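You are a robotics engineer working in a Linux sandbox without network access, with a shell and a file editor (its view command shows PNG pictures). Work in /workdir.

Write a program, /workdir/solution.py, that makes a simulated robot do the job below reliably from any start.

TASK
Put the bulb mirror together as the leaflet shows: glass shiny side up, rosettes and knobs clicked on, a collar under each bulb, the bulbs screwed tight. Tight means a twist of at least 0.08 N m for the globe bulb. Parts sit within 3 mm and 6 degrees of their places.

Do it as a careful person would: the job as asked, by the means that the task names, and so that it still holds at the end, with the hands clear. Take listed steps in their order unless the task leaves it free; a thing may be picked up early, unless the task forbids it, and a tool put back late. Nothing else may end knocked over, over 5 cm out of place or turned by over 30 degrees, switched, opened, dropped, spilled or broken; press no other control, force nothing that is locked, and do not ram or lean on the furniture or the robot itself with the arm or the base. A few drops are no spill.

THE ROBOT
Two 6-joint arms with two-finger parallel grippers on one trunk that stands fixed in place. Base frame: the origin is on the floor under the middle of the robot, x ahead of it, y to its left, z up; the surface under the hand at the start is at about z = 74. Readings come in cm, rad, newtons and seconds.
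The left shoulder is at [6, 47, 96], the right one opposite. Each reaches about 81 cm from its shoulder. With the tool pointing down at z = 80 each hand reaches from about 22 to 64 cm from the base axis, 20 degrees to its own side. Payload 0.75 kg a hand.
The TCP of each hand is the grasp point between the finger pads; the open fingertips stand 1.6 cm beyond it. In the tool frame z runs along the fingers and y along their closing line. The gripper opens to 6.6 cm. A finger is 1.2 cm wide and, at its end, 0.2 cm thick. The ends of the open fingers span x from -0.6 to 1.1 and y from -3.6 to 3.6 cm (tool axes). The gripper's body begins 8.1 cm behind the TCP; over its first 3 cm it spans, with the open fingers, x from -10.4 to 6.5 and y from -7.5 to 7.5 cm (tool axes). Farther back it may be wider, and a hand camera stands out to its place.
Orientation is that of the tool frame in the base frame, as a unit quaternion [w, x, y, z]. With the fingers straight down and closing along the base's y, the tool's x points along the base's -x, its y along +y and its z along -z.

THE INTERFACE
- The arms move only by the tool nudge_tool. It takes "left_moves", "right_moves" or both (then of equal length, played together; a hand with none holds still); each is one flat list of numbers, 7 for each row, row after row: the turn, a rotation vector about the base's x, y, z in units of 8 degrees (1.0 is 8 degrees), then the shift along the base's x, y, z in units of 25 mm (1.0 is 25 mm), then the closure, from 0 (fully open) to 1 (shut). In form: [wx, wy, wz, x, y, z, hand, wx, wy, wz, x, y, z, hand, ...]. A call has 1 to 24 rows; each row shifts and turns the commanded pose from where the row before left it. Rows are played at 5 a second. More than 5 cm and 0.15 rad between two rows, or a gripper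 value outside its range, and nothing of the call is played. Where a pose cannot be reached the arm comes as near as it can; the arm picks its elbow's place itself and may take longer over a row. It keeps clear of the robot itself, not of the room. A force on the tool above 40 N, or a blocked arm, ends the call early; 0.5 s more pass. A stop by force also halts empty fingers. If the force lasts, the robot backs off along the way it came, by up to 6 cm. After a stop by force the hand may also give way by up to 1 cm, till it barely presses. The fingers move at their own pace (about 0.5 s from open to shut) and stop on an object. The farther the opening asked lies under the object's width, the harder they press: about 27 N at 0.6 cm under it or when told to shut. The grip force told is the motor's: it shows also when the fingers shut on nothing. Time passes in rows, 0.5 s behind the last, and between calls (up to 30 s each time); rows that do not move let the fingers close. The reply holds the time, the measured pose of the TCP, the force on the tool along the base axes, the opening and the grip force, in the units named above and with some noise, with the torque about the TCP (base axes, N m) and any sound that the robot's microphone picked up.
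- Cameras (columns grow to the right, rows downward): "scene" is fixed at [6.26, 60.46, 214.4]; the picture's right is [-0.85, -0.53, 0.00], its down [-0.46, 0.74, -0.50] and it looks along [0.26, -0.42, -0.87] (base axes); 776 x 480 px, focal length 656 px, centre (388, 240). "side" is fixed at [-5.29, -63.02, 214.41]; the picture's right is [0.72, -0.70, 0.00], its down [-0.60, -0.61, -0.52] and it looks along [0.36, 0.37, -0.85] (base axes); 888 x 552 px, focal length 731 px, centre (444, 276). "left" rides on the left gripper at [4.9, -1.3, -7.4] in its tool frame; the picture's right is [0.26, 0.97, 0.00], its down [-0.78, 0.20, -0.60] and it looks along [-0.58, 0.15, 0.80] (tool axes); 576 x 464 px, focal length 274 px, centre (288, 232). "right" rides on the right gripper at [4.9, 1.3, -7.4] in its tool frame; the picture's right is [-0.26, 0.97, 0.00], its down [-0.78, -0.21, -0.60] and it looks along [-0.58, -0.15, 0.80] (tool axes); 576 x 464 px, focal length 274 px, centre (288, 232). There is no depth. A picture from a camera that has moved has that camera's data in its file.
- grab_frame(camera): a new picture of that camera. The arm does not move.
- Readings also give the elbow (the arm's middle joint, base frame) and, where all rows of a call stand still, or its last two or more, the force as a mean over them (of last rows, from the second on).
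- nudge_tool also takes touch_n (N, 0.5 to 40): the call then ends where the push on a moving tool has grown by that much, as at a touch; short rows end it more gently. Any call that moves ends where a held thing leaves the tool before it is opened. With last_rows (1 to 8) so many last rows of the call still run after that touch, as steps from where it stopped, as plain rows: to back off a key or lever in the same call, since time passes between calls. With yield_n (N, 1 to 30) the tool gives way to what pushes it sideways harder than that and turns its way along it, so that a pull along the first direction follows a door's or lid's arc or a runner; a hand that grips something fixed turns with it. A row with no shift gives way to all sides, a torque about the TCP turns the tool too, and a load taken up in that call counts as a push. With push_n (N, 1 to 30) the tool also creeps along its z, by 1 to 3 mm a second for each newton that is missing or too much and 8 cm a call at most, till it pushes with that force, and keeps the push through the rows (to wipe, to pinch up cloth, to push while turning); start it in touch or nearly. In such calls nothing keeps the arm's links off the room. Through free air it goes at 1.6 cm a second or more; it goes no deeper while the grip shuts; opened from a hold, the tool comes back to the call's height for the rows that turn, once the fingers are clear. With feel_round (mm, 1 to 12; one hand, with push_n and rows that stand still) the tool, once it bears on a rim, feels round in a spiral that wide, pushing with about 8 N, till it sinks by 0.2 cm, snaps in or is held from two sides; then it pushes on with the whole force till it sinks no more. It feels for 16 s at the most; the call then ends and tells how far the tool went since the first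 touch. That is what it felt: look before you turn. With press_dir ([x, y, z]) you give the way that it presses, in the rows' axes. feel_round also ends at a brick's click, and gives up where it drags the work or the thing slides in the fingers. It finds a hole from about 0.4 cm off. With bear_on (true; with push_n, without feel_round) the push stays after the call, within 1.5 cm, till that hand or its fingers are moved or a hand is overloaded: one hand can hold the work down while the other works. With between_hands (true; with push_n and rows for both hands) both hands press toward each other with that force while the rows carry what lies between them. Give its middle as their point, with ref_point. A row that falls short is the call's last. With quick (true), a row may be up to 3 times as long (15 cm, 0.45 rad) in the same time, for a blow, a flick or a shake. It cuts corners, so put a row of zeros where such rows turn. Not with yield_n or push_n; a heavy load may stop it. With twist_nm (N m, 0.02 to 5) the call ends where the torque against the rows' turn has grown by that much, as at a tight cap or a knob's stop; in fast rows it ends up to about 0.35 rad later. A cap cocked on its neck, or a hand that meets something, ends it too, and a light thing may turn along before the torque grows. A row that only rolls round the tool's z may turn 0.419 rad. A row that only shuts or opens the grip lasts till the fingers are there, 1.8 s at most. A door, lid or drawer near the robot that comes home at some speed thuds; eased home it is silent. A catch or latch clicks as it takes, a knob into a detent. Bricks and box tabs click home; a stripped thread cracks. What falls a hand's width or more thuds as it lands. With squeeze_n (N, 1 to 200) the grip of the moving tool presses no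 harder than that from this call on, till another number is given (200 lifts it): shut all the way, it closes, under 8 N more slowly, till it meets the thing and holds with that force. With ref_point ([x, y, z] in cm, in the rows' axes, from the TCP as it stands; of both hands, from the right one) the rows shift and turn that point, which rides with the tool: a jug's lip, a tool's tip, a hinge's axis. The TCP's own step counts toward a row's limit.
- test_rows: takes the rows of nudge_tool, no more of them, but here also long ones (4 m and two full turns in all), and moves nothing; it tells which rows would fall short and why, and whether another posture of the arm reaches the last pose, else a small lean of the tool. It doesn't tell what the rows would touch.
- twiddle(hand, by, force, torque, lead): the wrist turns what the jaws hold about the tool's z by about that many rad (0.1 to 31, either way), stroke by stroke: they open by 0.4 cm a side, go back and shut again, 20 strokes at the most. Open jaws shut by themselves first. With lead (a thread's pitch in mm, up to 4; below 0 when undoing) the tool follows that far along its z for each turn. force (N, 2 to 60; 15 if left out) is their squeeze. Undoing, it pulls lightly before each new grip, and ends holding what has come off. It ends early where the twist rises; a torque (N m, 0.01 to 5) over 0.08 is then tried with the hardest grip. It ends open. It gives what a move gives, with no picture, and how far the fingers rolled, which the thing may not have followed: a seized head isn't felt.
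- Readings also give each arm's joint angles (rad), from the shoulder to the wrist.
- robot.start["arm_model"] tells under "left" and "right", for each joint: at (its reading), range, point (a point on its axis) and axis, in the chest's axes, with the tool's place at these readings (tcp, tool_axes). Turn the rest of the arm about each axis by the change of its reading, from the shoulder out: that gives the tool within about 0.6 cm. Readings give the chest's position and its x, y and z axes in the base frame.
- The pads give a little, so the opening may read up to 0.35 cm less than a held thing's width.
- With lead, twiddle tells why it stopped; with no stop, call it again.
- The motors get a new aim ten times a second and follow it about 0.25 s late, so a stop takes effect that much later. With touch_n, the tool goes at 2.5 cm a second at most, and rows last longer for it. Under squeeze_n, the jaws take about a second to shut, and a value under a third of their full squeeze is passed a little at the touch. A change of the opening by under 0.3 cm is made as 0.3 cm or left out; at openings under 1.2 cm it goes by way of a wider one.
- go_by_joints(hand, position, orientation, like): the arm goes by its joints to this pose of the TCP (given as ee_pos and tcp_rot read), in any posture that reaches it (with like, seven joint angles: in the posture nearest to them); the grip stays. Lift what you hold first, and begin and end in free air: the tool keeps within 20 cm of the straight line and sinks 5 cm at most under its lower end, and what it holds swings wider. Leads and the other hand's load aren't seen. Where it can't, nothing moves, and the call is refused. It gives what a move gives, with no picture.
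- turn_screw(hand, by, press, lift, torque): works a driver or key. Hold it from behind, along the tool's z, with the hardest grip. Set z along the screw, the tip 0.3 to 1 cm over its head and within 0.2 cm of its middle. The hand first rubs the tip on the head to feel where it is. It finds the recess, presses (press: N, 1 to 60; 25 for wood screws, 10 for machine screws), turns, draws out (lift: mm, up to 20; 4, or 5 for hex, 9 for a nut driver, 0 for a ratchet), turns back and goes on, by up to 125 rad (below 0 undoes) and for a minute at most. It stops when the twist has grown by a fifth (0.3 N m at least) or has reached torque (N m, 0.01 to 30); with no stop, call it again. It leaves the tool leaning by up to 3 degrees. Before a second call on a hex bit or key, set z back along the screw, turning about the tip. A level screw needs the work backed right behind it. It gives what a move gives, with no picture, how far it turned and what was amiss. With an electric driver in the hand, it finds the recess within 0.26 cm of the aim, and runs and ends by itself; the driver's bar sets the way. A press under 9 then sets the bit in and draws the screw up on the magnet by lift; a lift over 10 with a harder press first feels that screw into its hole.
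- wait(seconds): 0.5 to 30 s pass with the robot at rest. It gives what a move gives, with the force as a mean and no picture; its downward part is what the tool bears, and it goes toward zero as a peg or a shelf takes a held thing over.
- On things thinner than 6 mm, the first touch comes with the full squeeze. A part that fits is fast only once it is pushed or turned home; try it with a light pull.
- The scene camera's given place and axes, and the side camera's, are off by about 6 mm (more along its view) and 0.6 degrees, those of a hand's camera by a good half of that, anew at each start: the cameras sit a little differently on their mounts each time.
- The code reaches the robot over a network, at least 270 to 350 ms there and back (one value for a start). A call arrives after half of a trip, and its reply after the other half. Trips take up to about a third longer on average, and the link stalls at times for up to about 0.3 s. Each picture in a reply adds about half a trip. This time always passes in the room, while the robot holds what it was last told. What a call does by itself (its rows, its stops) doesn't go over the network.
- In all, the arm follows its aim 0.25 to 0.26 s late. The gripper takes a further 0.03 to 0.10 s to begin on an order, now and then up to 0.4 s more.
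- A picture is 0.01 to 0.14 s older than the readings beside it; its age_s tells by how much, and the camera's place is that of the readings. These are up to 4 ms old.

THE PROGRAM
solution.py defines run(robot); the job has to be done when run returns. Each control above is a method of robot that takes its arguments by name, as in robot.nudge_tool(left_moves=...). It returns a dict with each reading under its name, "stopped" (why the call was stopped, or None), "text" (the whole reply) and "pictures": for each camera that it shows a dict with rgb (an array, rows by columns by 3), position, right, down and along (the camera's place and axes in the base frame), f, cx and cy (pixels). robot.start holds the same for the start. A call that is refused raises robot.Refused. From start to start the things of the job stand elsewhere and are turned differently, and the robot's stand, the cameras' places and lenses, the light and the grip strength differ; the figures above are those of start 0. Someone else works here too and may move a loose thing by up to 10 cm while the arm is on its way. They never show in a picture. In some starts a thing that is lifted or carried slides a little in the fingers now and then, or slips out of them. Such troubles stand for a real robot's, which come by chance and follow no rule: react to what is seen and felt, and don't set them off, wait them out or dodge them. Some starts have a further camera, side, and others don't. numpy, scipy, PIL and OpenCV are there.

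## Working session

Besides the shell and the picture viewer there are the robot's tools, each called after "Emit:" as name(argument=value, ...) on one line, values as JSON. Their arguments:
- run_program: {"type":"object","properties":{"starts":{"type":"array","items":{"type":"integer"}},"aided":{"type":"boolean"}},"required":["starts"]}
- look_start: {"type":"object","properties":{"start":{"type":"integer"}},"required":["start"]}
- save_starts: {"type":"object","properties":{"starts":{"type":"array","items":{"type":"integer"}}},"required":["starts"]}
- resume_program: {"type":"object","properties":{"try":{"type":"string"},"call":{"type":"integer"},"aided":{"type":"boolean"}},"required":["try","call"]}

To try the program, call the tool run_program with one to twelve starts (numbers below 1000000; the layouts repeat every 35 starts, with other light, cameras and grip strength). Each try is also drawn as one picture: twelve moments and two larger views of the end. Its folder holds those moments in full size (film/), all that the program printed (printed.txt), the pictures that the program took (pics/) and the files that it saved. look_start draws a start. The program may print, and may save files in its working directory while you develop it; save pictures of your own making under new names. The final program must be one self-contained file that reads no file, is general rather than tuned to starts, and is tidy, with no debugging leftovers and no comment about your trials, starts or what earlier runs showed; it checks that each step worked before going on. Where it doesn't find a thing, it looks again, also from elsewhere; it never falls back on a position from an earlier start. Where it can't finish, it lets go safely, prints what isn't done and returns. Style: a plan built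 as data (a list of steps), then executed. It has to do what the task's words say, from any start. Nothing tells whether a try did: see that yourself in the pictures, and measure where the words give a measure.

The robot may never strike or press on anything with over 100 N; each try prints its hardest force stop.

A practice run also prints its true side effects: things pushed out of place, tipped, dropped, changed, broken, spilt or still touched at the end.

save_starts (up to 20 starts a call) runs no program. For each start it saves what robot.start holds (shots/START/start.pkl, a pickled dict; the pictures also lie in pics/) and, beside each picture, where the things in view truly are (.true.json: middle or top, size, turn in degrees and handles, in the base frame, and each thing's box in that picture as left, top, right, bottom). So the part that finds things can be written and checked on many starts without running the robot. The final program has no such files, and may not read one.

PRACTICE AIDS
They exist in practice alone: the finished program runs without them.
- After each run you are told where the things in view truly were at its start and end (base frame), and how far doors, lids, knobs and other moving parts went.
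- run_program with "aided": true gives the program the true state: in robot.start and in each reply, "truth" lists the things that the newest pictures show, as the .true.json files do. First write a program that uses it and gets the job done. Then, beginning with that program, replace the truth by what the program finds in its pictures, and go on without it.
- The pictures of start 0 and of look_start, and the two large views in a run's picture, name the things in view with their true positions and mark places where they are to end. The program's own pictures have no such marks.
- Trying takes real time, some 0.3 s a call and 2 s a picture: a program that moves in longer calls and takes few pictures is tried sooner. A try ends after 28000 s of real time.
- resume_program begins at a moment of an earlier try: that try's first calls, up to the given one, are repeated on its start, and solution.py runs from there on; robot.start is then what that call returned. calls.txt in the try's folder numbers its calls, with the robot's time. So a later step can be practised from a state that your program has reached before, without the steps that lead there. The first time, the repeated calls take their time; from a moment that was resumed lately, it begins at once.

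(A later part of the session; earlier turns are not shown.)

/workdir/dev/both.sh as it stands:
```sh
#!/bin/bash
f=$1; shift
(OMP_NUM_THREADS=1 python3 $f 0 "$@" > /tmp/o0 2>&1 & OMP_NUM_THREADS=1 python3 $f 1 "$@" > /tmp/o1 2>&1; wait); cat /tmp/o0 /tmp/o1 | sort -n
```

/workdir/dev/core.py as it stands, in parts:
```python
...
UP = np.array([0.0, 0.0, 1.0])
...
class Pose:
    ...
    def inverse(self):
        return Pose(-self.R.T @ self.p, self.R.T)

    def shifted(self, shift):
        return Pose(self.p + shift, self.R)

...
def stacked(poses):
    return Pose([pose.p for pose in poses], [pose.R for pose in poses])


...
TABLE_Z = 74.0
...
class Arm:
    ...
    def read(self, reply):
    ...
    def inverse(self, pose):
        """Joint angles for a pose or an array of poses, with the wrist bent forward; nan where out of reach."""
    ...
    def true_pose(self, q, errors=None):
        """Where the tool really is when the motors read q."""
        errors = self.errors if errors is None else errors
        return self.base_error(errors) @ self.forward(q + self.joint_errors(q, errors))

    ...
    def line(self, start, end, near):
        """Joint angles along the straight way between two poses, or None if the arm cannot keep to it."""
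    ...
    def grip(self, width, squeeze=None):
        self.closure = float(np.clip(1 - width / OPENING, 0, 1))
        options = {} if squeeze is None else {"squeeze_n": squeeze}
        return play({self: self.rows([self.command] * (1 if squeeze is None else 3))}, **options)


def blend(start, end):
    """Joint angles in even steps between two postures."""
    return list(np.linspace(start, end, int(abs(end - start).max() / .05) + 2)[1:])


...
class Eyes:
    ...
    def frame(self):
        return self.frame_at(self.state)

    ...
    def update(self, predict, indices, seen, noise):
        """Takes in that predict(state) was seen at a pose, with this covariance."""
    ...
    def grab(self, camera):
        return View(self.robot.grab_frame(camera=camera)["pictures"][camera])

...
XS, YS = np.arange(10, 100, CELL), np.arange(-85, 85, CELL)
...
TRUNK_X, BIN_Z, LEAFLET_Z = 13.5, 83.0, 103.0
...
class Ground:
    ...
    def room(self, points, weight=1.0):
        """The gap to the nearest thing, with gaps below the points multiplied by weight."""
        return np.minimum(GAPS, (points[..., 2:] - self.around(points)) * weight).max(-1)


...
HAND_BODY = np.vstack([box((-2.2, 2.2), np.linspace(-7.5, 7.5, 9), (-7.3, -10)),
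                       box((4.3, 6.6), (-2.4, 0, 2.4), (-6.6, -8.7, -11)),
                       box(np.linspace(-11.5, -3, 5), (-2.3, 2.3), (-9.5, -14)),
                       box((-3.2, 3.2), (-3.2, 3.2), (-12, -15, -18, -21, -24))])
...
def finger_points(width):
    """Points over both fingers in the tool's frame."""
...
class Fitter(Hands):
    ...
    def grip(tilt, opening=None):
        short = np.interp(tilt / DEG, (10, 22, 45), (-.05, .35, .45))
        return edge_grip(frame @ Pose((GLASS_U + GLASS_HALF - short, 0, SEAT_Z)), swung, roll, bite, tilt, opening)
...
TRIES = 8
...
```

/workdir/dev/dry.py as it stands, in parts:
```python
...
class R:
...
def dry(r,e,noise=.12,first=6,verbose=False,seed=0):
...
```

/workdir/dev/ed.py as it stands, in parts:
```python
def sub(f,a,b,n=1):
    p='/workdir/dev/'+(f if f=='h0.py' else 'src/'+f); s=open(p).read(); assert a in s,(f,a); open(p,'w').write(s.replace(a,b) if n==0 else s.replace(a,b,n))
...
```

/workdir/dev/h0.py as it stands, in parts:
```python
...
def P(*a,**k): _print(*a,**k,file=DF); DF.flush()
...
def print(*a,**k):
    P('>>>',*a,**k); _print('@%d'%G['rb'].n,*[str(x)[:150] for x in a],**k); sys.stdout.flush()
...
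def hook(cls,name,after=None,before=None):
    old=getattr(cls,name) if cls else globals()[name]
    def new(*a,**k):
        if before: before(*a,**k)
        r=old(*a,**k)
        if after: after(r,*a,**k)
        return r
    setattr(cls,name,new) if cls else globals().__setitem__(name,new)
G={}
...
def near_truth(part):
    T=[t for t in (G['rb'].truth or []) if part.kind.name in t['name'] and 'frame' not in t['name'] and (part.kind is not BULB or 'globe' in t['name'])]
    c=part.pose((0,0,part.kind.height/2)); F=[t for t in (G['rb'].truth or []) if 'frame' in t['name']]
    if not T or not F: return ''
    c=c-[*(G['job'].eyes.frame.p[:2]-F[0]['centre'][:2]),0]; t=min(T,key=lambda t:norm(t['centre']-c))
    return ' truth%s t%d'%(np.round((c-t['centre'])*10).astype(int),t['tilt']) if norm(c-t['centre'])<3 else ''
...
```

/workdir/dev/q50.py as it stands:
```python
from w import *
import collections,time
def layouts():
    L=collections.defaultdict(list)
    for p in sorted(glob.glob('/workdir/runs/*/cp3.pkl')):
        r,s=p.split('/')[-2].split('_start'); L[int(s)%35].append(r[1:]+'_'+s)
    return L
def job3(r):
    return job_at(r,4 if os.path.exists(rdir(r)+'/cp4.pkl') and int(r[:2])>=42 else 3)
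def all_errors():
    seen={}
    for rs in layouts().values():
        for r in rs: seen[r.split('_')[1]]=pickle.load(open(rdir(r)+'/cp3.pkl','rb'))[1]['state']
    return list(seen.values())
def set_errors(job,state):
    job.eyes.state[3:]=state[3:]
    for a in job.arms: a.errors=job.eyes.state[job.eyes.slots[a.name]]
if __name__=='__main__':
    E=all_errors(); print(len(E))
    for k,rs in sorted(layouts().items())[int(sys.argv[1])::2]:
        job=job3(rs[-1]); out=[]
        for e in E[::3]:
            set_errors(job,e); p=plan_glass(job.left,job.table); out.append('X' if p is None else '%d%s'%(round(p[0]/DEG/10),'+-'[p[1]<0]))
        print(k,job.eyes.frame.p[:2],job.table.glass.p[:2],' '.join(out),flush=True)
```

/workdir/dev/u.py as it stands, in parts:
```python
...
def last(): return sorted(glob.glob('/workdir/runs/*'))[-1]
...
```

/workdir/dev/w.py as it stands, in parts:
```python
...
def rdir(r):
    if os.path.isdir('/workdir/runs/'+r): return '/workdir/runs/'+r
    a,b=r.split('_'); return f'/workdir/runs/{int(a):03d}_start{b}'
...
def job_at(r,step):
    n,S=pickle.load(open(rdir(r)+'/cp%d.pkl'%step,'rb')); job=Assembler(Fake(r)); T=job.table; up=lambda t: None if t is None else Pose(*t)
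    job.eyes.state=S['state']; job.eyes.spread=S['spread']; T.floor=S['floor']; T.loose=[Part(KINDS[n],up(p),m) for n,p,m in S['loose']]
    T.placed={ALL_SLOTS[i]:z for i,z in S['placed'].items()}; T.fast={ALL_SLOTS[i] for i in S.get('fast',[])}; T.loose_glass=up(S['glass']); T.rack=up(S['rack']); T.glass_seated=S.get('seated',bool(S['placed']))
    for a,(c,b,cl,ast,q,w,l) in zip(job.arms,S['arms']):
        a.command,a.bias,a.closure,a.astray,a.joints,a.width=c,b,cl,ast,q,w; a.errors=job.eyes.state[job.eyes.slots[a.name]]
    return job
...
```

View /workdir/v/a.png

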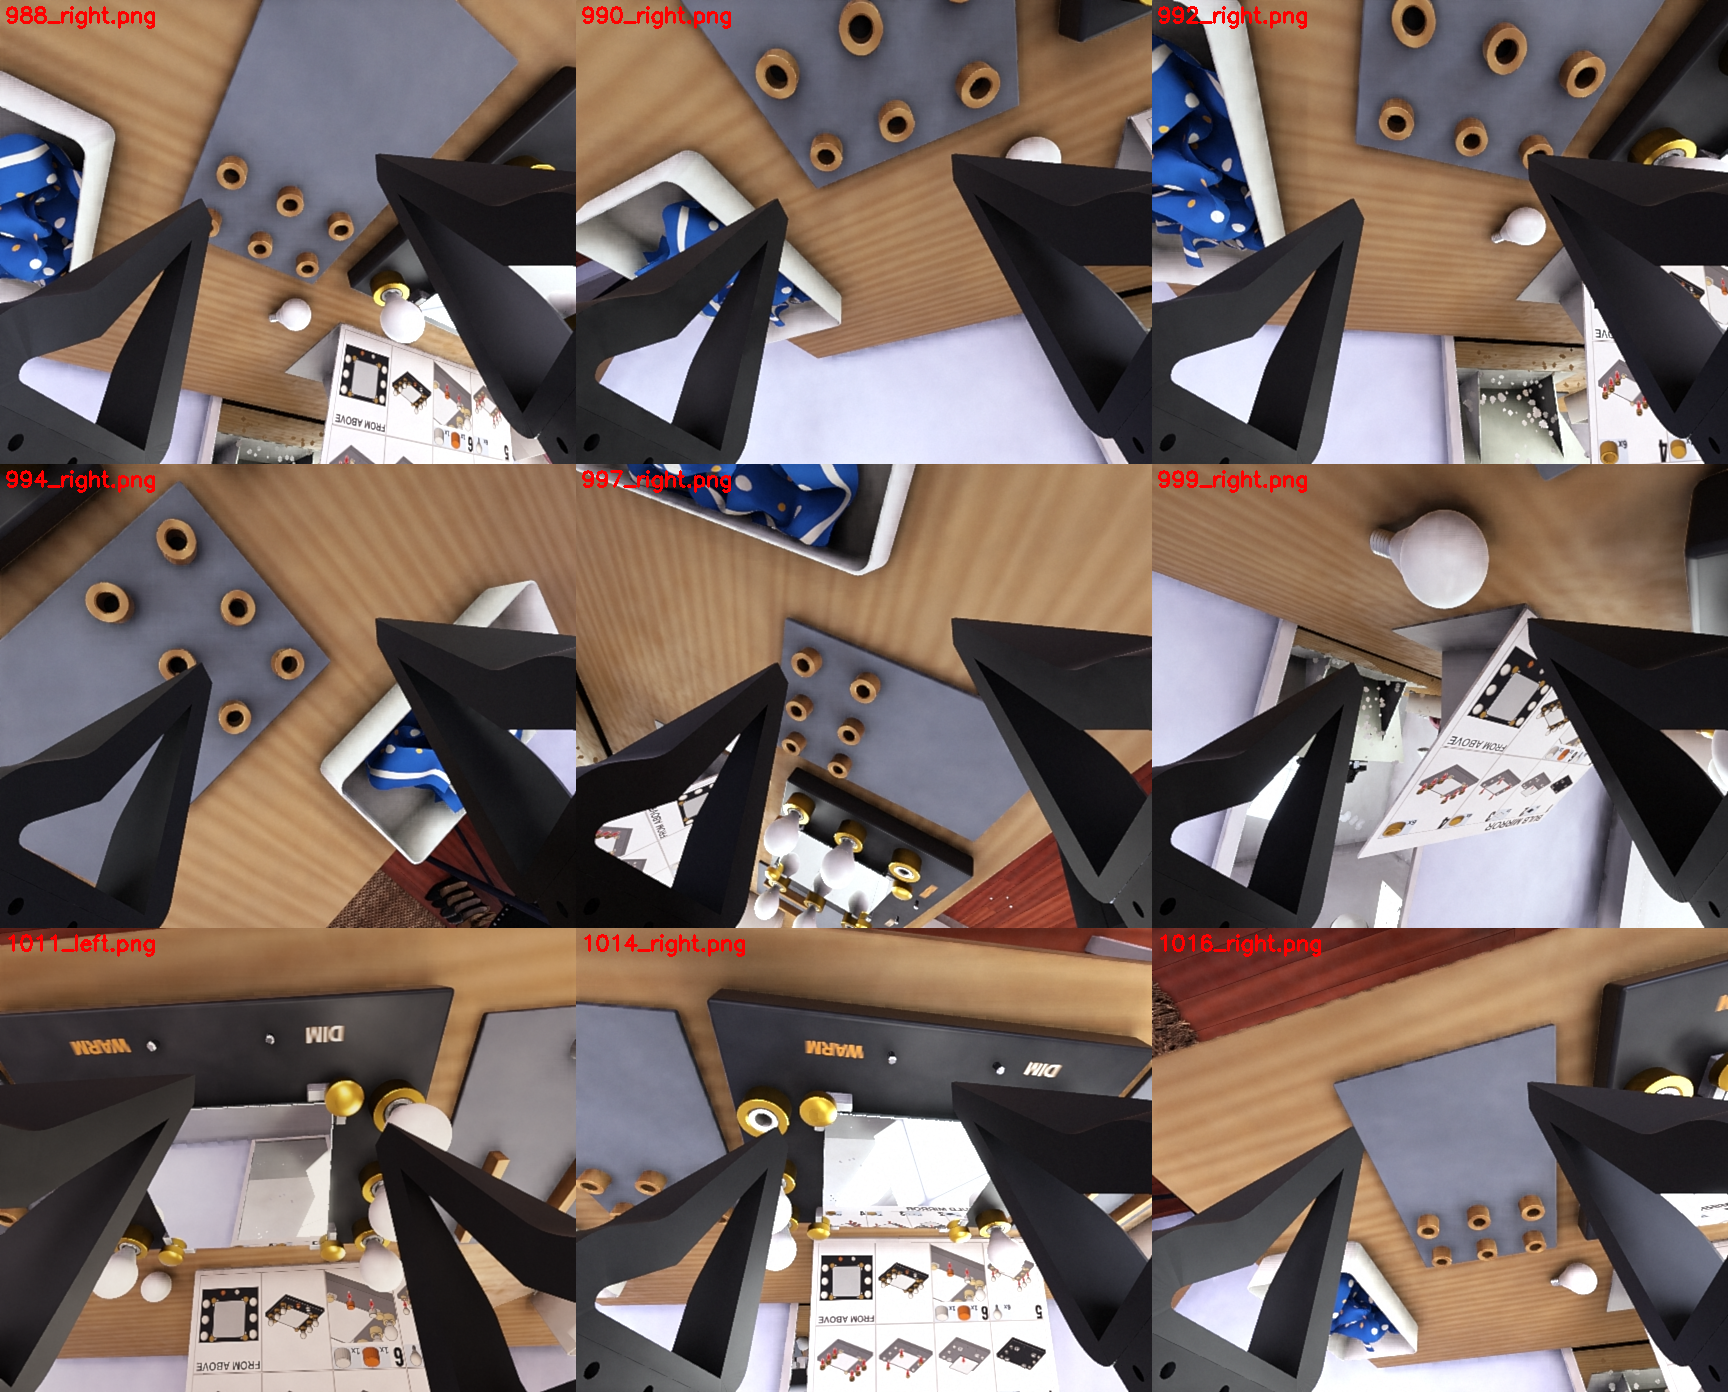

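```bash
cd /workdir/dev; cat h0.py; cat > q55.py <<'E'
from dry import *
import core
E=all_errors(); L=layouts()
_pw=core.plan_way
def pw(arm,goal,ground,load=()):
    try: return _pw(arm,goal,ground,load)
    except Trouble:
        pickle.dump((arm.name,arm.joints,arm.width,arm.errors,goal,ground,load),open('/tmp/pw.pkl','wb')); raise
core.plan_way=pw
for i in range(4):
    s,job=dry(L[1][-1],E[(7+i*11)%len(E)],first=7,verbose=True,seed=i); print(s)
    if isinstance(s,list): break
E
timeout 550 python3 q55.py 2>&1 | tail -12
```

```text
# development harness: logging, checkpoints
import os, traceback, json, glob
START=int(os.getcwd().split('start')[-1].split('_')[0]) if 'start' in os.getcwd() else -1
CFG=json.load(open('/workdir/dev/cfg.json'))
KINDS={k.name:k for k in (BULB,COLLAR,ROSETTE,WHITE_KNOB,ORANGE_KNOB,STAND)}
pp=lambda P: None if P is None else (P.p,P.R)
up=lambda t: None if t is None else Pose(*t)
def state_of(job):
    T=job.table
    return dict(state=job.eyes.state.copy(),spread=job.eyes.spread.copy(),floor=None if T.floor is None else T.floor.astype(np.float32),loose=[(p.kind.name,pp(p.pose),p.match) for p in T.loose],
      placed={ALL_SLOTS.index(s):z for s,z in T.placed.items()},fast=[ALL_SLOTS.index(s) for s in T.fast],glass=pp(T.loose_glass),seated=T.glass_seated,rack=pp(T.rack),arms=[(a.command,a.bias,a.closure,a.astray,a.joints,a.width,a.load and (a.load.kind.name,pp(a.load.pose))) for a in job.arms])
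def restore(job,S):
    T=job.table; job.first_place=Eyes.frame_at(S["state"]).p; job.eyes.state=S['state']; job.eyes.spread=S['spread']; T.floor=S['floor']; T.loose=[Part(KINDS[n],up(p),m) for n,p,m in S['loose']]
    T.placed={ALL_SLOTS[i]:z for i,z in S['placed'].items()}; T.fast={ALL_SLOTS[i] for i in S.get('fast',[])}; T.loose_glass=up(S['glass']); T.rack=up(S['rack']); T.glass_seated=S.get('seated',bool(S['placed']))
    for a,(c,b,cl,ast,q,w,l) in zip(job.arms,S['arms']):
        a.command,a.bias,a.closure,a.astray,a.joints,a.width=c,b,cl,ast,q,w; a.errors=job.eyes.state[job.eyes.slots[a.name]]; a.load=l and Part(KINDS[l[0]],up(l[1]))
DF=open('detail.txt','w') if START>=0 else sys.stdout
def P(*a,**k): _print(*a,**k,file=DF); DF.flush()
_print=print
def print(*a,**k):
    P('>>>',*a,**k); _print('@%d'%G['rb'].n,*[str(x)[:150] for x in a],**k); sys.stdout.flush()
class Rec:
    def __init__(s,robot,start=None,n=0):
        s.r=robot; s.Refused=robot.Refused; s.start=start or robot.start; s.n=n; s.t=0; s.f=open('log.pkl','wb'); s.truth=None
        pickle.dump({k:({c:dict(p) for c,p in v.items()} if k=='pictures' else v) for k,v in s.start.items()},open('start.pkl','wb'))
    def __getattr__(s,n):
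        def f(**k):
            r=getattr(s.r,n)(**k); s.n+=1; s.t=r.get('t',s.t); s.truth=r.get('truth',s.truth); s.last=r
            if 'left_moves' in k: G['F']=G.get('F',[])[-12:]+[r['left_ft_force']]
            pickle.dump((s.n,n,k,{a:b for a,b in r.items() if a!='pictures'}),s.f); s.f.flush()
            if r.get('heard','snap')!='snap' or 'out of reach' in r['text']: print('!!',r.get('heard',''),[l[58:130] for l in r['text'].split('\n') if 'out of reach' in l] or '')
            return r
        return f
def hook(cls,name,after=None,before=None):
    old=getattr(cls,name) if cls else globals()[name]
    def new(*a,**k):
        if before: before(*a,**k)
        r=old(*a,**k)
        if after: after(r,*a,**k)
        return r
    setattr(cls,name,new) if cls else globals().__setitem__(name,new)
G={}
def lean_in(held): return np.arctan2(-held.axis[0],-held.axis[2])/DEG
def near_truth(part):
    T=[t for t in (G['rb'].truth or []) if part.kind.name in t['name'] and 'frame' not in t['name'] and (part.kind is not BULB or 'globe' in t['name'])]
    c=part.pose((0,0,part.kind.height/2)); F=[t for t in (G['rb'].truth or []) if 'frame' in t['name']]
    if not T or not F: return ''
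    c=c-[*(G['job'].eyes.frame.p[:2]-F[0]['centre'][:2]),0]; t=min(T,key=lambda t:norm(t['centre']-c))
    return ' truth%s t%d'%(np.round((c-t['centre'])*10).astype(int),t['tilt']) if norm(c-t['centre'])<3 else ''
def saw(v,eyes,arm,*a):
    j=G['job']; S=state_of(j); S['floor']=None; S['spread']=S['spread'].astype(np.float32)
    pickle.dump(dict(n=G['rb'].n,tag=G.get('tag'),arm=arm.name,jpg=cv2.imencode('.png',v.rgb)[1],f=v.f,centre=v.centre,pose=pp(v.pose),tool=pp(v.tool),reg=v.registered,S=S,truth=G['rb'].truth),G['vf']); G['vf'].flush()
    G['regs']=G.get('regs','')+'-+'[v.registered]
def desc(p): return '%s%s m%.2f'%(np.round(p.centre,1),'' if p.axis[2]>.999 else ' t%.0f a%.0f'%(angle_between(p.axis,UP)/DEG,heading(p.axis)/DEG),p.match)
def install():
    hook(Eyes,'look',saw)
    hook(None,'plan_hop',lambda h,*a: P('  hop',h and '%s %s lean %.0f tw %.0f open %.1f -> %s cost %.1f'%(h.arm.name,desc(h.part),np.arctan2(-h.grip.pose.R[2,0],-h.grip.pose.R[2,2])/DEG,np.arcsin(h.grip.pose.R[2,1])/DEG,h.grip.opening,'goal' if h.site.slot is h.goal else np.round(h.site.pose.p,1),h.cost),'@%d'%G['rb'].n))
    hook(None,'plan_strokes',lambda h,*a: P('  strokes',h and (h[0].name,round(np.arctan2(-h[1].pose.R[2,0],-h[1].pose.R[2,2])/DEG),h[2][[0,-1]]/DEG)))
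    hook(None,'plan_glass',lambda h,*a: P('  glassplan',h))
    hook(None,'fit_glass',lambda r,*a: P('  glass',(G['job'].eyes.frame.inverse()@r[0]).p,turn_of((G['job'].eyes.frame.inverse()@r[0]).R)/DEG,'%.2f'%r[1],[(t['centre'],t['yaw'],t['tilt']) for t in (G['rb'].truth or []) if 'glass' in t['name'] or 'frame' in t['name']] or ''))
    hook(Fitter,'find_again',lambda r,j,v,p: P('   again',np.round((r.centre-p.centre)*10,1),'%.0f'%(angle_between(r.axis,p.axis)/DEG),near_truth(r)))
    hook(None,'fit_load',lambda r,v,l,g: P('   load %.2f'%r.match,r.centre,'lean %.0f y %.0f'%(lean_in(r),np.arcsin(r.axis[1])/DEG),'reg' if v.registered else '',near_truth(r.seen_from(v.tool))))
    def at_slot(tag):
        def f(r,a,*x,**k):
            if G.get('in'): P(' %s%s'%(tag,np.round(((G['job'].eyes.frame.inverse()@a.pose)(a.load.pose.p)-(*G['in'].at,G['in'].home))*10).astype(int)),(str(G['rb'].last['stopped'])[29:60] if tag=='F' else ''),end='')
        return f
    hook(Arm,'creep',at_slot('c')); hook(Arm,'lean_on',at_slot('L')); hook(Arm,'dip',at_slot('d')); hook(Arm,'hover',at_slot('h')); hook(Fitter,'sits_in',lambda r,*a: r or print('sits_in no'))
    def inned(r,j,a,slot,*x):
        G['in']=None; P(' F',G['rb'].last[a.name+'_ft_force'][2],a.heard)
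        if not r: print('set_in',slot.kind.name,r,a.heard)
    hook(Fitter,'press_home',lambda r,j,s: P('  pressed',s.kind.name,[round(x[2]) for x in G['F'][-12:]]))
    hook(Fitter,'set_in',inned,lambda j,a,slot,*x: (G.update({'in':slot}),P('   in',end='')))
    hook(Hands,'map_table',lambda r,j: P('  found',{k:[round(p.match,2) for p in j.table.loose if p.kind.name==k] for k in KINDS}))
    hook(Hands,'search',lambda r,j,k: P('  search',k.name,[desc(p) for p in j.table.loose if p.kind is k]))
    hook(Hands,'look_closer',lambda r,j,p: P('  closer',p.kind.name,desc(p),'->',desc(j.table.loose[-1]) if j.table.loose and j.table.loose[-1].kind is p.kind and norm(j.table.loose[-1].centre-p.centre)<3 else None))
    def fitted(r,views,guess,*a,**k):
        if sys._getframe(2).f_code.co_name=='find_again': P('   m%.2f'%r.match,end='')
        if sys._getframe(2).f_code.co_name=='offset_in': P('   at %s m%.2f'%(guess.kind.name,r.match),np.round((r.centre-guess.centre)*10,1),''.join('-+'[v.registered] for v in views))
    hook(None,'fit_part',fitted)
    def gripped(r,a,w,sq=None):
        if G.get('tag','').startswith('screw') and w>1: P(' %.2f'%G.get('tw',0),end='')
    hook(Arm,'grip',gripped,lambda a,*x: G.update(tw=a.twist))
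class Stop(Exception): pass
def run(robot):
    global TRIES
    C={**CFG.get('*',{}),**CFG.get(str(START),{})}; first=0; TRIES=C.get('tries',TRIES); plan=build_plan(); index={id(s):i for i,s in enumerate(plan)}
    if 'at' in C:
        d='/workdir/runs/'+C['at'][0]; n=C['at'][1]; f=open(d+'/looks.pkl','rb')
        while (L:=pickle.load(f))['n']!=n: pass
        S=L['S']; S['spread']=S['spread'].astype(float); S['floor']=pickle.load(open(sorted(glob.glob(d+'/cp*.pkl'),key=os.path.getmtime)[-1],'rb'))[1]['floor']
        rb=Rec(robot,pickle.load(open(d+'/start.pkl','rb')),n); job=Assembler(rb); restore(job,S)
        G.update(rb=rb,job=job,vf=open('looks.pkl','wb')); install(); return experiment(job)
    if 'resume' in C:
        d='/workdir/runs/'+C['resume'][0]; first=C['resume'][1]; n,S=pickle.load(open(f'{d}/cp{first}.pkl','rb')); rb=Rec(robot,pickle.load(open(d+'/start.pkl','rb')),n)
        job=Assembler(rb); restore(job,S)
    else: rb=Rec(robot); job=Assembler(rb)
    G.update(rb=rb,job=job,vf=open('looks.pkl','wb')); install()
    plan=[s for i,s in enumerate(plan) if i not in C.get('skip',[]) and i<=C.get('last',99) and (i>=first or s.done and s.is_done(job))]
    def before(step,job):
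        i=index[id(step)]; P('  regs',G.get('regs'),'cpu %.0f'%(time.process_time()-G.get('t0',0))); G.update({'tag':step.name,'in':None,'regs':'','t0':time.process_time()})
        if not os.path.exists(f'cp{i}.pkl'): pickle.dump((rb.n,state_of(job)),open(f'cp{i}.pkl','wb'))
        P(f'#{i} call {rb.n} t {rb.t:.0f} {step.name}')
    hook(Step,'carry_out',None,before)
    try:
        execute(job,plan); pickle.dump((rb.n,state_of(job)),open('cp%d.pkl'%(C.get('last',98)+1),'wb')); P('#end call',rb.n)
        with suppress(Trouble,robot.Refused): job.stand_clear()
    except Exception: _print(traceback.format_exc()[-900:])
    print('left',[index[id(s)] for s in plan if not s.is_done(job)],'cpu %.0f'%time.process_time())
    self.travel(arm, q)
    ~~~~~~~~~~~^^^^^^^^
  File "/workdir/dev/core.py", line 1746, in travel
    arm.follow(plan_way(arm, q, self.table.ground(), load)[1:], speed)
               ~~~~~~~~^^^^^^^^^^^^^^^^^^^^^^^^^^^^^^^^^^^
  File "/workdir/dev/q55.py", line 6, in pw
    try: return _pw(arm,goal,ground,load)
                ~~~^^^^^^^^^^^^^^^^^^^^^^
  File "/workdir/dev/core.py", line 1700, in plan_way
    raise Trouble(f"the {arm.name} arm finds no clear way")
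core.Trouble: the left arm finds no clear way
['white knob(-12, :left arm finds no clear way<pw<travel<go']
```

```bash
cd /workdir/dev; cat > q56.py <<'E'
from q50 import *
name,q0,w,err,goal,ground,load=pickle.load(open('/tmp/pw.pkl','rb'))
job=job3(layouts()[1][-1]); arm=job.left; arm.joints=q0; arm.width=w; arm.errors=err
print(q0,goal,arm.pose.p,arm.pose.R[:,2],arm.true_pose(goal).p,arm.true_pose(goal).R[:,2],job.eyes.frame.p)
points = np.vstack([finger_points(arm.width), HAND_BODY, *load])
def rising(q, height):
    pose = arm.true_pose(q)
    ends = [pose.shifted(UP * min(height, 3)), pose.shifted(UP * height - pose.R[:, 2] * max(height - 3, 0) / 2)]
    first = arm.line(pose, ends[0], q)
    second = first and arm.line(*ends, first[-1])
    return second and [q] + first + second
H=(0,3,6,9,13,18)
rises=[{h:rising(q,h) for h in H} for q in (q0,goal)]
print([[h for h in H if r[h]] for r in rises])
for up in H:
  for down in H:
    if rises[0][up] and rises[1][down]:
        path = rises[0][up][:-1] + blend(rises[0][up][-1], rises[1][down][-1]) + rises[1][down][-2::-1]
        poses = stacked([arm.true_pose(q) for q in path]); R=ground.room(poses(points)); room=R.min(1)
        i=room.argmin(); print(up,down,room[[0,-1]],room.min().round(1),i,len(path),poses.p[i],poses(points)[i][R[i].argmin()],points[R[i].argmin()])
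E
python3 q56.py
```

```text
[-1.02  0.29  2.23  0.53  0.6  -0.51] [-1.17  0.89  0.94  0.22  1.47  0.93] [28.16 21.26 79.54] [ 0.26  0.03 -0.97] [30.19 -0.87 82.95] [ 0.09  0.15 -0.98] [42.52 -4.75  0.  ]
[[0, 3, 6, 9, 13, 18], [0, 3, 6, 9]]
0 0 [1.   2.25] -3.3 15 33 [32.1   9.26 81.28] [33.88  9.85 79.58] [0.16 1.4  2.11]
0 3 [1.   2.25] -2.5 15 36 [32.27  9.47 82.41] [34.19  9.78 81.24] [-0.14  1.6   1.6 ]
0 6 [1.   2.25] -2.0 14 38 [32.63  9.68 83.85] [34.42 10.37 82.19] [0.16 1.4  2.11]
0 9 [1.   2.25] -1.7 12 44 [32.85 11.31 84.06] [34.4  10.84 82.45] [-0.98  0.78  1.91]
3 0 [1.   2.25] 0.1 15 34 [31.58 10.46 83.39] [33.93 10.24 83.89] [-0.71  2.3   0.  ]
3 3 [1.   2.25] 0.2 15 36 [31.74 10.35 84.47] [33.63 10.7  83.28] [-0.14  1.6   1.6 ]
3 6 [1.   2.25] 0.3 14 39 [31.92 11.05 85.73] [33.63 10.97 84.08] [-0.6   1.16  1.98]
3 9 [1.   2.25] 0.7 15 46 [32.49 10.58 87.08] [34.22 10.55 85.46] [-0.6   1.16  1.98]
6 0 [1.   2.25] 1.0 0 35 [28.16 21.26 79.54] [ 17.67  20.92 101.59] [  3.2  -3.2 -24. ]
6 3 [1.   2.25] 1.0 0 37 [28.16 21.26 79.54] [ 17.67  20.92 101.59] [  3.2  -3.2 -24. ]
6 6 [1.   2.25] 1.0 0 40 [28.16 21.26 79.54] [ 17.67  20.92 101.59] [  3.2  -3.2 -24. ]
6 9 [1.   2.25] 1.0 0 47 [28.16 21.26 79.54] [ 17.67  20.92 101.59] [  3.2  -3.2 -24. ]
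9 0 [1.   2.25] 0.8 6 37 [27.78 21.21 86.99] [ 17.28  20.88 109.04] [  3.2  -3.2 -24. ]
9 3 [1.   2.25] 0.8 6 39 [27.78 21.21 86.99] [ 17.28  20.88 109.04] [  3.2  -3.2 -24. ]
9 6 [1.   2.25] 0.8 6 42 [27.78 21.21 86.99] [ 17.28  20.88 109.04] [  3.2  -3.2 -24. ]
9 9 [1.   2.25] 0.8 6 49 [27.78 21.21 86.99] [ 17.28  20.88 109.04] [  3.2  -3.2 -24. ]
13 0 [1.   2.25] 0.8 6 40 [27.78 21.21 86.99] [ 17.28  20.88 109.04] [  3.2  -3.2 -24. ]
13 3 [1.   2.25] 0.8 6 42 [27.78 21.21 86.99] [ 17.28  20.88 109.04] [  3.2  -3.2 -24. ]
13 6 [1.   2.25] 0.8 6 44 [27.78 21.21 86.99] [ 17.28  20.88 109.04] [  3.2  -3.2 -24. ]
13 9 [1.   2.25] 0.8 6 51 [27.78 21.21 86.99] [ 17.28  20.88 109.04] [  3.2  -3.2 -24. ]
18 0 [1.   2.25] 0.5 16 44 [ 26.5   21.08 101.82] [ 17.12  17.52 109.6 ] [  2.2  -7.5 -10. ]
18 3 [1.   2.25] 0.5 16 46 [ 26.5   21.08 101.82] [ 17.12  17.52 109.6 ] [  2.2  -7.5 -10. ]
18 6 [1.   2.25] 0.5 16 48 [ 26.5   21.08 101.82] [ 17.12  17.52 109.6 ] [  2.2  -7.5 -10. ]
18 9 [1.   2.25] 0.5 16 52 [ 26.5   21.08 101.82] [ 17.12  17.52 109.6 ] [  2.2  -7.5 -10. ]
```

```bash
cd /workdir/dev; python3 - <<'E'
from ed import *
sub('q50.py',"""    return job_at(r,4 if os.path.exists(rdir(r)+'/cp4.pkl') and int(r[:2])>=42 else 3)""","""    job=job_at(r,4 if os.path.exists(rdir(r)+'/cp4.pkl') and int(r[:2])>=42 else 3)
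    if int(r[:2])<46: job.table.floor[(XS>=TRUNK_X)&(XS<16.6)]=TABLE_Z
    return job""") if 0 else None
s=open('q50.py').read()
s=s.replace("""    return job_at(r,4 if os.path.exists(rdir(r)+'/cp4.pkl') and int(r[:2])>=42 else 3)""","""    job=job_at(r,4 if os.path.exists(rdir(r)+'/cp4.pkl') and int(r[:2])>=42 else 3)
    if int(r[:2])<46: job.table.floor[(XS>=TRUNK_X)&(XS<16.6)]=TABLE_Z
    return job""")
open('q50.py','w').write(s)
s=open('h0.py').read()
s=s.replace("""    hook(Arm,'grip',gripped,lambda a,*x: G.update(tw=a.twist))
""","""    hook(Arm,'grip',gripped,lambda a,*x: G.update(tw=a.twist))
    def snap(tag):
        def f(*x):
            a,w,sq=(list(x[tag=='after':])+[None])[:3]; h=G['job'].hop
            if sq==15 and h.grip.moving>1.4 and G['C'].get('snap'):
                v=G['job'].eyes.grab(a.name); cv2.imwrite('snap_%d_%s.png'%(G['rb'].n,tag),v.rgb[:,:,::-1])
                P('   snap',tag,G['rb'].n,'w%.2f'%a.width,'tool',a.pose.inverse()(h.part.centre),'z',a.pose.R[:,2],'y',a.pose.R[:,1],'q',a.joints,'F',G['rb'].last.get(a.name+'_ft_force'),near_truth(h.part))
        return f
    hook(Arm,'grip',snap('after'),snap('before'))
""").replace("first=0; TRIES","G['C']=C; first=0; TRIES")
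open('h0.py','w').write(s)
import json
C={"*":{"tries":4,"snap":1}}
for st in (108,143,178,213): C[str(st)]={"skip":list(range(3,21))+list(range(22,33,2)),"last":32}
json.dump(C,open('cfg.json','w'))
E
python3 build.py h0; python3 build.py; grep -c snap ../solution.py
cp core.py /tmp/core_dry.py; (nice -n 19 ./both.sh dry.py 1 > /tmp/dry1.txt 2>&1 &)
```

```text
11
```

Emit:
run_program(starts=[108,143,178,213], aided=true)

```text
start 108: the program ran to its end; ended at 855 s after 405 calls; force stops 0; side effects: none; picture: runs/047_start108/film.png
truly, at the start (base frame, cm): bulb mirror frame middle [47.6, 8.7, 76.8], turned -91.0 degrees; square looking glass middle [56.9, 41.7, 76.8], turned -90.0 degrees; bulb collar middle [45.8, -15.9, 75.9], turned -90.0 degrees; bulb collar middle [45.8, -22.5, 75.9], turned -90.0 degrees; bulb collar middle [45.8, -29.1, 75.9], turned -90.0 degrees; bulb collar middle [35.2, -14.0, 75.9], turned 41.0 degrees; bulb collar middle [38.8, -22.5, 75.9], turned -90.0 degrees; bulb collar middle [33.7, -32.0, 75.6], turned 130.0 degrees; globe bulb middle [61.8, -15.9, 78.6], turned -90.0 degrees; globe bulb middle [72.1, -12.8, 75.7], turned -22.0 degrees; globe bulb middle [66.5, -34.9, 75.7], turned -61.0 degrees; globe bulb middle [54.8, -15.9, 78.6], turned -90.0 degrees; globe bulb middle [51.2, -21.0, 76.5], turned 116.0 degrees; globe bulb middle [44.2, -34.4, 75.7], turned 122.0 degrees; corner rosette middle [43.8, 49.7, 75.5], turned -90.0 degrees; corner rosette middle [43.8, 44.4, 75.5], turned -90.0 degrees
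truly, at the end (base frame, cm): bulb mirror frame middle [47.4, 8.8, 76.8], turned -92.0 degrees; square looking glass middle [56.9, 41.7, 76.8], turned -90.0 degrees; bulb collar middle [45.8, -15.9, 75.9], turned -90.0 degrees; bulb collar middle [45.8, -22.5, 75.9], turned -90.0 degrees; bulb collar middle [45.8, -29.1, 75.9], turned -90.0 degrees; bulb collar middle [35.2, -14.0, 75.9], turned 41.0 degrees; bulb collar middle [38.8, -22.5, 75.9], turned -90.0 degrees; bulb collar middle [33.7, -32.0, 75.6], turned 130.0 degrees; globe bulb middle [58.0, -6.3, 82.2], turned -91.0 degrees; globe bulb middle [41.0, -5.8, 82.2], turned -14.0 degrees; globe bulb middle [41.8, 23.8, 82.2], turned 58.0 degrees; globe bulb middle [58.8, 23.3, 82.2], turned 0.0 degrees; globe bulb middle [50.3, 23.6, 82.2], turned 12.0 degrees; globe bulb middle [49.5, -6.0, 82.2], turned 26.0 degrees; corner rosette middle [43.8, 49.7, 75.5], turned -90.0 degrees; corner rosette middle [43.8, 44.4, 75.5], turned -90.0 degrees
@296 set the bulb at (-6.0, -14.8): no bulb is within reach
@326 set the bulb at (-6.0, -14.8): no bulb is within reach
@405 left [] cpu 145

start 143: the program ran to its end; ended at 787 s after 369 calls; force stops 0; side effects: none; picture: runs/047_start143/film.png
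truly, at the start (base frame, cm): bulb mirror frame middle [47.6, 8.6, 76.8], turned -91.0 degrees; square looking glass middle [56.9, 41.7, 76.8], turned -90.0 degrees; bulb collar middle [45.8, -15.9, 75.9], turned -90.0 degrees; bulb collar middle [45.8, -22.5, 75.9], turned -90.0 degrees; bulb collar middle [45.8, -29.1, 75.9], turned -90.0 degrees; bulb collar middle [35.2, -14.0, 75.9], turned 41.0 degrees; bulb collar middle [38.8, -22.5, 75.9], turned -90.0 degrees; bulb collar middle [33.7, -32.0, 75.6], turned 130.0 degrees; globe bulb middle [61.8, -15.9, 78.6], turned -90.0 degrees; globe bulb middle [72.1, -12.9, 75.7], turned -22.0 degrees; globe bulb middle [66.4, -34.9, 75.7], turned -61.0 degrees; globe bulb middle [54.8, -15.9, 78.6], turned -90.0 degrees; globe bulb middle [51.2, -21.0, 76.5], turned 116.0 degrees; globe bulb middle [44.2, -34.4, 75.7], turned 122.0 degrees; corner rosette middle [43.8, 49.7, 75.5], turned -90.0 degrees; corner rosette middle [43.8, 44.4, 75.5], turned -90.0 degrees
truly, at the end (base frame, cm): bulb mirror frame middle [47.5, 8.7, 76.8], turned -91.0 degrees; square looking glass middle [56.9, 41.7, 76.8], turned -90.0 degrees; bulb collar middle [45.8, -15.9, 75.9], turned -90.0 degrees; bulb collar middle [45.8, -22.5, 75.9], turned -90.0 degrees; bulb collar middle [45.8, -29.1, 75.9], turned -90.0 degrees; bulb collar middle [35.2, -14.0, 75.9], turned 41.0 degrees; bulb collar middle [38.8, -22.5, 75.9], turned -90.0 degrees; bulb collar middle [33.7, -32.0, 75.6], turned 130.0 degrees; globe bulb middle [58.1, -6.4, 82.2], turned -91.0 degrees; globe bulb middle [72.1, -12.9, 75.7], turned -22.0 degrees; globe bulb middle [41.8, 23.7, 82.2], turned -54.0 degrees; globe bulb middle [58.8, 23.2, 82.2], turned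 49.0 degrees; globe bulb middle [50.3, 23.4, 82.2], turned 82.0 degrees; globe bulb middle [49.6, -6.2, 82.2], turned -3.0 degrees; corner rosette middle [43.8, 49.7, 75.5], turned -90.0 degrees; corner rosette middle [43.8, 44.4, 75.5], turned -90.0 degrees
@292 set the bulb at (-6.0, -14.8): no bulb is within reach
@316 set the bulb at (-6.0, -14.8): no bulb is within reach
@341 set the bulb at (-6.0, -14.8): no bulb is within reach
@366 set the bulb at (-6.0, -14.8): no bulb is within reach
@369 left [31] cpu 141

start 178: the program ran to its end; ended at 799 s after 392 calls; force stops 0; side effects: none; picture: runs/047_start178/film.png
truly, at the start (base frame, cm): bulb mirror frame middle [47.6, 8.6, 76.8], turned -91.0 degrees; square looking glass middle [56.9, 41.7, 76.8], turned -90.0 degrees; bulb collar middle [45.8, -15.9, 75.9], turned -90.0 degrees; bulb collar middle [45.8, -22.5, 75.9], turned -90.0 degrees; bulb collar middle [45.8, -29.1, 75.9], turned -90.0 degrees; bulb collar middle [35.2, -14.0, 75.9], turned 41.0 degrees; bulb collar middle [38.8, -22.5, 75.9], turned -90.0 degrees; bulb collar middle [33.7, -32.0, 75.6], turned 130.0 degrees; globe bulb middle [61.8, -15.9, 78.6], turned -90.0 degrees; globe bulb middle [72.1, -12.9, 75.7], turned -22.0 degrees; globe bulb middle [66.4, -34.9, 75.7], turned -61.0 degrees; globe bulb middle [54.8, -15.9, 78.6], turned -90.0 degrees; globe bulb middle [51.2, -21.0, 76.5], turned 116.0 degrees; globe bulb middle [44.2, -34.4, 75.7], turned 122.0 degrees; corner rosette middle [43.8, 49.7, 75.5], turned -90.0 degrees; corner rosette middle [43.8, 44.4, 75.5], turned -90.0 degrees
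truly, at the end (base frame, cm): bulb mirror frame middle [47.2, 9.0, 76.8], turned -93.0 degrees; square looking glass middle [56.9, 41.7, 76.8], turned -90.0 degrees; bulb collar middle [45.8, -15.9, 75.9], turned -90.0 degrees; bulb collar middle [45.8, -22.5, 75.9], turned -90.0 degrees; bulb collar middle [45.8, -29.1, 75.9], turned -90.0 degrees; bulb collar middle [35.2, -14.0, 75.9], turned 41.0 degrees; bulb collar middle [40.1, -19.8, 75.9], turned -87.0 degrees; bulb collar middle [33.7, -32.0, 75.6], turned 130.0 degrees; globe bulb middle [57.5, -6.3, 82.2], turned -91.0 degrees; globe bulb middle [40.5, -5.6, 82.2], turned 31.0 degrees; globe bulb middle [41.8, 24.0, 82.2], turned 41.0 degrees; globe bulb middle [58.8, 23.2, 82.2], turned -2.0 degrees; globe bulb middle [50.3, 23.6, 82.2], turned 81.0 degrees; globe bulb middle [49.0, -5.9, 82.2], turned -3.0 degrees; corner rosette middle [43.8, 49.7, 75.5], turned -90.0 degrees; corner rosette middle [43.8, 44.4, 75.5], turned -90.0 degrees
@287 set the bulb at (-6.0, -14.8): no bulb is within reach
@317 set the bulb at (-6.0, -14.8): stopped in row 1 (right hand): the held thing left the tool; the commanded pose is now the measured one
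@392 left [] cpu 128

start 213: the program ran to its end; ended at 767 s after 364 calls; force stops 0; side effects: none; picture: runs/047_start213/film.png
truly, at the start (base frame, cm): bulb mirror frame middle [47.6, 8.7, 76.8], turned -91.0 degrees; square looking glass middle [56.9, 41.7, 76.8], turned -90.0 degrees; bulb collar middle [45.8, -15.9, 75.9], turned -90.0 degrees; bulb collar middle [45.8, -22.5, 75.9], turned -90.0 degrees; bulb collar middle [45.8, -29.1, 75.9], turned -90.0 degrees; bulb collar middle [35.2, -14.0, 75.9], turned 41.0 degrees; bulb collar middle [38.8, -22.5, 75.9], turned -90.0 degrees; bulb collar middle [33.7, -32.0, 75.6], turned 130.0 degrees; globe bulb middle [61.8, -15.9, 78.6], turned -90.0 degrees; globe bulb middle [72.1, -12.8, 75.7], turned -22.0 degrees; globe bulb middle [66.5, -34.9, 75.7], turned -61.0 degrees; globe bulb middle [54.8, -15.9, 78.6], turned -90.0 degrees; globe bulb middle [51.2, -21.0, 76.5], turned 116.0 degrees; globe bulb middle [44.2, -34.4, 75.7], turned 122.0 degrees; corner rosette middle [43.8, 49.7, 75.5], turned -90.0 degrees; corner rosette middle [43.8, 44.4, 75.5], turned -90.0 degrees
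truly, at the end (base frame, cm): bulb mirror frame middle [47.5, 8.7, 76.8], turned -91.0 degrees; square looking glass middle [56.9, 41.7, 76.8], turned -90.0 degrees; bulb collar middle [45.8, -15.9, 75.9], turned -90.0 degrees; bulb collar middle [45.7, -22.5, 75.9], turned -89.0 degrees; bulb collar middle [45.8, -29.1, 75.9], turned -90.0 degrees; bulb collar middle [35.2, -14.0, 75.9], turned 41.0 degrees; bulb collar middle [38.8, -22.5, 75.9], turned -90.0 degrees; bulb collar middle [33.7, -32.0, 75.6], turned 130.0 degrees; globe bulb middle [58.2, -6.4, 82.2], turned -90.0 degrees; globe bulb middle [41.2, -6.0, 82.2], turned -18.0 degrees; globe bulb middle [41.8, 23.6, 82.2], turned -146.0 degrees; globe bulb middle [58.8, 23.2, 82.2], turned 50.0 degrees; globe bulb middle [50.4, 23.4, 82.2], turned -78.0 degrees; globe bulb middle [49.7, -6.2, 82.2], turned -6.0 degrees; corner rosette middle [43.8, 49.7, 75.5], turned -90.0 degrees; corner rosette middle [43.8, 44.4, 75.5], turned -90.0 degrees
@288 set the bulb at (-6.0, -14.8): no bulb is within reach
@364 left [] cpu 120
```

```bash
cd /workdir/runs; for s in 108 143 178 213; do echo == $s; sed -n '/^#31/,$p' 047_start$s/detail.txt | cut -c1-230 | grep -v "^   load\|regs"; done; ls 047*/snap*
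```

```text
== 108
#31 call 296 t 582 set the bulb at (-6.0, -14.8)
  hop None @296
  hop None @296
>>> set the bulb at (-6.0, -14.8): no bulb is within reach
  search bulb ['[ 70.5 -13.2  76.9] t71 a159 m0.89']
#31 call 320 t 647 set the bulb at (-6.0, -14.8)
  hop right [ 70.5 -13.2  76.9] t71 a159 m0.89 lean -32 tw 20 open 5.2 -> [ 40.  -33.   75.3] cost 13.7 @320
  hop right [ 70.5 -13.2  76.9] t71 a159 m0.89 lean -40 tw 15 open 6.6 -> [ 36.6 -27.   75.3] cost 12.6 @320
   m1.00   again [ 6.   4.2 -4.3] 1  truth[-3 -3  3] t71
  closer bulb [ 71.1 -12.8  76.5] t71 a158 m0.77 -> [ 71.1 -12.8  76.4] t71 a158 m0.81
  hop None @326
  hop None @326
>>> set the bulb at (-6.0, -14.8): no bulb is within reach
  search bulb ['[ 70.5 -13.1  76.8] t71 a159 m0.88']
#31 call 354 t 747 set the bulb at (-6.0, -14.8)
  hop right [ 70.5 -13.1  76.8] t71 a159 m0.88 lean -32 tw 20 open 5.2 -> [ 40.  -33.   75.3] cost 14.0 @354
  hop right [ 70.5 -13.1  76.8] t71 a159 m0.88 lean -48 tw 25 open 6.6 -> [ 42.  -25.6  75.3] cost 13.5 @354
   m0.93   again [ 4.8  3.2 -2.9] 0  truth[-4 -3  3] t71
  hop right [ 71.  -12.8  76.5] t71 a158 m1.00 lean -48 tw 20 open 5.2 -> [ 42.  -32.4  75.3] cost 30.0 @356
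  hop right [ 71.  -12.8  76.5] t71 a158 m1.00 lean 24 tw 45 open 6.6 -> [ 42.  -32.4  75.3] cost 15.1 @356
   m0.87   again [ 1.6 -0.1 -1.5] 1  truth[-3 -3  1] t71
   snap before 361 w6.61 tool [ 0.33 -0.31  0.91] z [ 0.64  0.37 -0.67] y [-0.74  0.54 -0.41] q [ 0.51  1.21  0.73  0.01  0.39 -0.66] F None  truth[-4 -3  3] t71
   snap after 363 w4.41 tool [ 0.54 -0.25  0.82] z [ 0.65  0.37 -0.67] y [-0.73  0.54 -0.41] q [ 0.52  1.22  0.71 -0.    0.39 -0.64] F None  truth[ -4 -10   3] t71
  closer bulb [ 39.5 -27.9  77.2] t71 a120 m0.77 -> [ 39.5 -27.9  77.4] t71 a118 m0.86
  hop right [ 39.5 -27.9  77.4] t71 a118 m0.86 lean 40 tw 0 open 5.7 -> goal cost 0.7 @377
   m0.77   again [ 0.9  0.8 -0.4] 0  truth[-4  1  3] t71
   in h[ 2  3 19]  d[0 0 6]  c[-1 -1  0]  F 2.7 
   at globe m0.91 [-0.2 -1.1  0.6] +
#end call 402
>>> left [] cpu 145
== 143
#31 call 292 t 565 set the bulb at (-6.0, -14.8)
  hop None @292
  hop None @292
>>> set the bulb at (-6.0, -14.8): no bulb is within reach
  search bulb ['[ 71.1 -12.8  76.3] t71 a159 m0.88']
#31 call 316 t 629 set the bulb at (-6.0, -14.8)
  hop None @316
  hop None @316
>>> set the bulb at (-6.0, -14.8): no bulb is within reach
  search bulb ['[ 71.1 -12.8  76.3] t71 a159 m0.84']
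#31 call 341 t 699 set the bulb at (-6.0, -14.8)
  hop None @341
  hop None @341
>>> set the bulb at (-6.0, -14.8): no bulb is within reach
  search bulb ['[ 71.1 -12.8  76.3] t71 a159 m0.88']
#31 call 366 t 767 set the bulb at (-6.0, -14.8)
  hop None @366
  hop None @366
>>> set the bulb at (-6.0, -14.8): no bulb is within reach
#end call 366
>>> left [31] cpu 141
== 178
#31 call 287 t 558 set the bulb at (-6.0, -14.8)
  hop None @287
  hop None @287
>>> set the bulb at (-6.0, -14.8): no bulb is within reach
  search bulb ['[ 71.1 -12.9  76.5] t71 a159 m0.89']
#31 call 311 t 623 set the bulb at (-6.0, -14.8)
  hop None @311
  hop right [ 71.1 -12.9  76.5] t71 a159 m0.89 lean 24 tw 45 open 6.6 -> [ 42.  -32.4  75.3] cost 15.7 @311
   m0.86   again [ 0.9  0.2 -1. ] 1  truth[-2 -2  1] t71
   snap before 316 w6.59 tool [ 0.23 -0.29  0.96] z [ 0.65  0.38 -0.66] y [-0.74  0.54 -0.41] q [ 0.51  1.21  0.74  0.04  0.37 -0.69] F None  truth[-3 -2  2] t71
>>> set the bulb at (-6.0, -14.8): stopped in row 1 (right hand): the held thing left the tool; the commanded pose is now the measured one
  search bulb ['[ 73.5 -20.9  76.6] t71 a-121 m0.85']
#31 call 346 t 708 set the bulb at (-6.0, -14.8)
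  hop right [ 73.5 -20.9  76.6] t71 a-121 m0.85 lean -32 tw -10 open 5.2 -> [ 36.  -29.   75.3] cost 11.0 @346
  hop right [ 73.5 -20.9  76.6] t71 a-121 m0.85 lean -32 tw -15 open 6.6 -> [ 42.  -32.4  75.3] cost 10.6 @346
   m0.96   again [ 1.2 -0.3 -1.4] 0  truth[-4 -3  2] t71
   snap before 351 w6.59 tool [0.25 0.15 0.93] z [ 0.6   0.36 -0.71] y [-0.71  0.65 -0.26] q [ 0.36  1.2   0.71  0.25  0.52 -0.81] F None  truth[-5 -3  4] t71
   snap after 353 w4.35 tool [0.33 0.1  0.89] z [ 0.6   0.37 -0.71] y [-0.71  0.65 -0.27] q [ 0.36  1.2   0.7   0.25  0.52 -0.81] F None  truth[-6 -3  4] t71
  closer bulb [ 39.4 -28.   77.1] t71 a120 m0.77 -> [ 39.3 -28.   77.4] t71 a121 m0.87
  hop right [ 39.3 -28.   77.4] t71 a121 m0.87 lean 40 tw 0 open 5.7 -> goal cost 0.7 @368
   m0.85   again [ 0.8  0.6 -0.3] 0  truth[-3  1  4] t71
   in h[ 1  1 17]  d[-1 -1  6]  c[-2 -1  1]  F 2.3 
   at globe m0.85 [-0.2 -1.4  0.7] +
#end call 389
>>> left [] cpu 128
== 213
#31 call 288 t 585 set the bulb at (-6.0, -14.8)
  hop None @288
  hop None @288
>>> set the bulb at (-6.0, -14.8): no bulb is within reach
  search bulb ['[ 70.3 -13.2  77. ] t70 a160 m0.89']
#31 call 312 t 652 set the bulb at (-6.0, -14.8)
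  hop right [ 70.3 -13.2  77. ] t70 a160 m0.89 lean 48 tw -20 open 5.2 -> goal cost 13.3 @312
  hop right [ 70.3 -13.2  77. ] t70 a160 m0.89 lean 48 tw -15 open 6.6 -> [ 36.  -29.   75.3] cost 11.7 @312
   m0.68   again [ 8.2  2.3 -2.3] 1  truth[-3 -5  5] t71
  closer bulb [ 71.2 -13.   76.8] t70 a159 m0.77 -> [ 71.  -12.9  76.6] t72 a159 m0.78
  hop right [ 71.  -12.9  76.6] t72 a159 m0.78 lean -40 tw 20 open 5.2 -> [ 40.  -33.   75.3] cost 17.8 @318
  hop right [ 71.  -12.9  76.6] t72 a159 m0.78 lean 24 tw 45 open 6.6 -> [ 42.  -32.4  75.3] cost 15.1 @318
   m0.80   again [ 1.6  1.1 -1.7] 1  truth[-3 -3  2] t71
   snap before 324 w6.60 tool [ 0.41 -0.41  0.7 ] z [ 0.64  0.39 -0.66] y [-0.74  0.54 -0.4 ] q [ 0.51  1.21  0.72  0.05  0.38 -0.69] F None  truth[-4 -4  4] t71
   snap after 326 w4.46 tool [ 0.43 -0.28  0.7 ] z [ 0.65  0.38 -0.66] y [-0.74  0.54 -0.4 ] q [ 0.51  1.21  0.72  0.04  0.38 -0.69] F None  truth[ -5 -10   4] t71
  closer bulb [ 39.5 -27.9  77.2] t71 a120 m0.77 -> [ 39.4 -28.   77.5] t71 a118 m0.85
  hop right [ 39.4 -28.   77.5] t71 a118 m0.85 lean 40 tw 0 open 5.7 -> goal cost 0.7 @340
   m0.79   again [ 1.6  0.4 -0.5] 0  truth[-3  0  4] t71
   in h[ 1  1 18]  d[-1 -2  7]  c[-1 -1  2]  F 1.3 
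   at globe m0.87 [-0.2 -1.1  0.6] +
#end call 361
>>> left [] cpu 120
047_start108/snap_236_before.png
047_start108/snap_238_after.png
047_start108/snap_361_before.png
047_start108/snap_363_after.png
047_start143/snap_230_before.png
047_start143/snap_232_after.png
047_start178/snap_227_before.png
047_start178/snap_229_after.png
047_start178/snap_316_before.png
047_start178/snap_351_before.png
047_start178/snap_353_after.png
047_start213/snap_227_before.png
047_start213/snap_229_after.png
047_start213/snap_324_before.png
047_start213/snap_326_after.png
```

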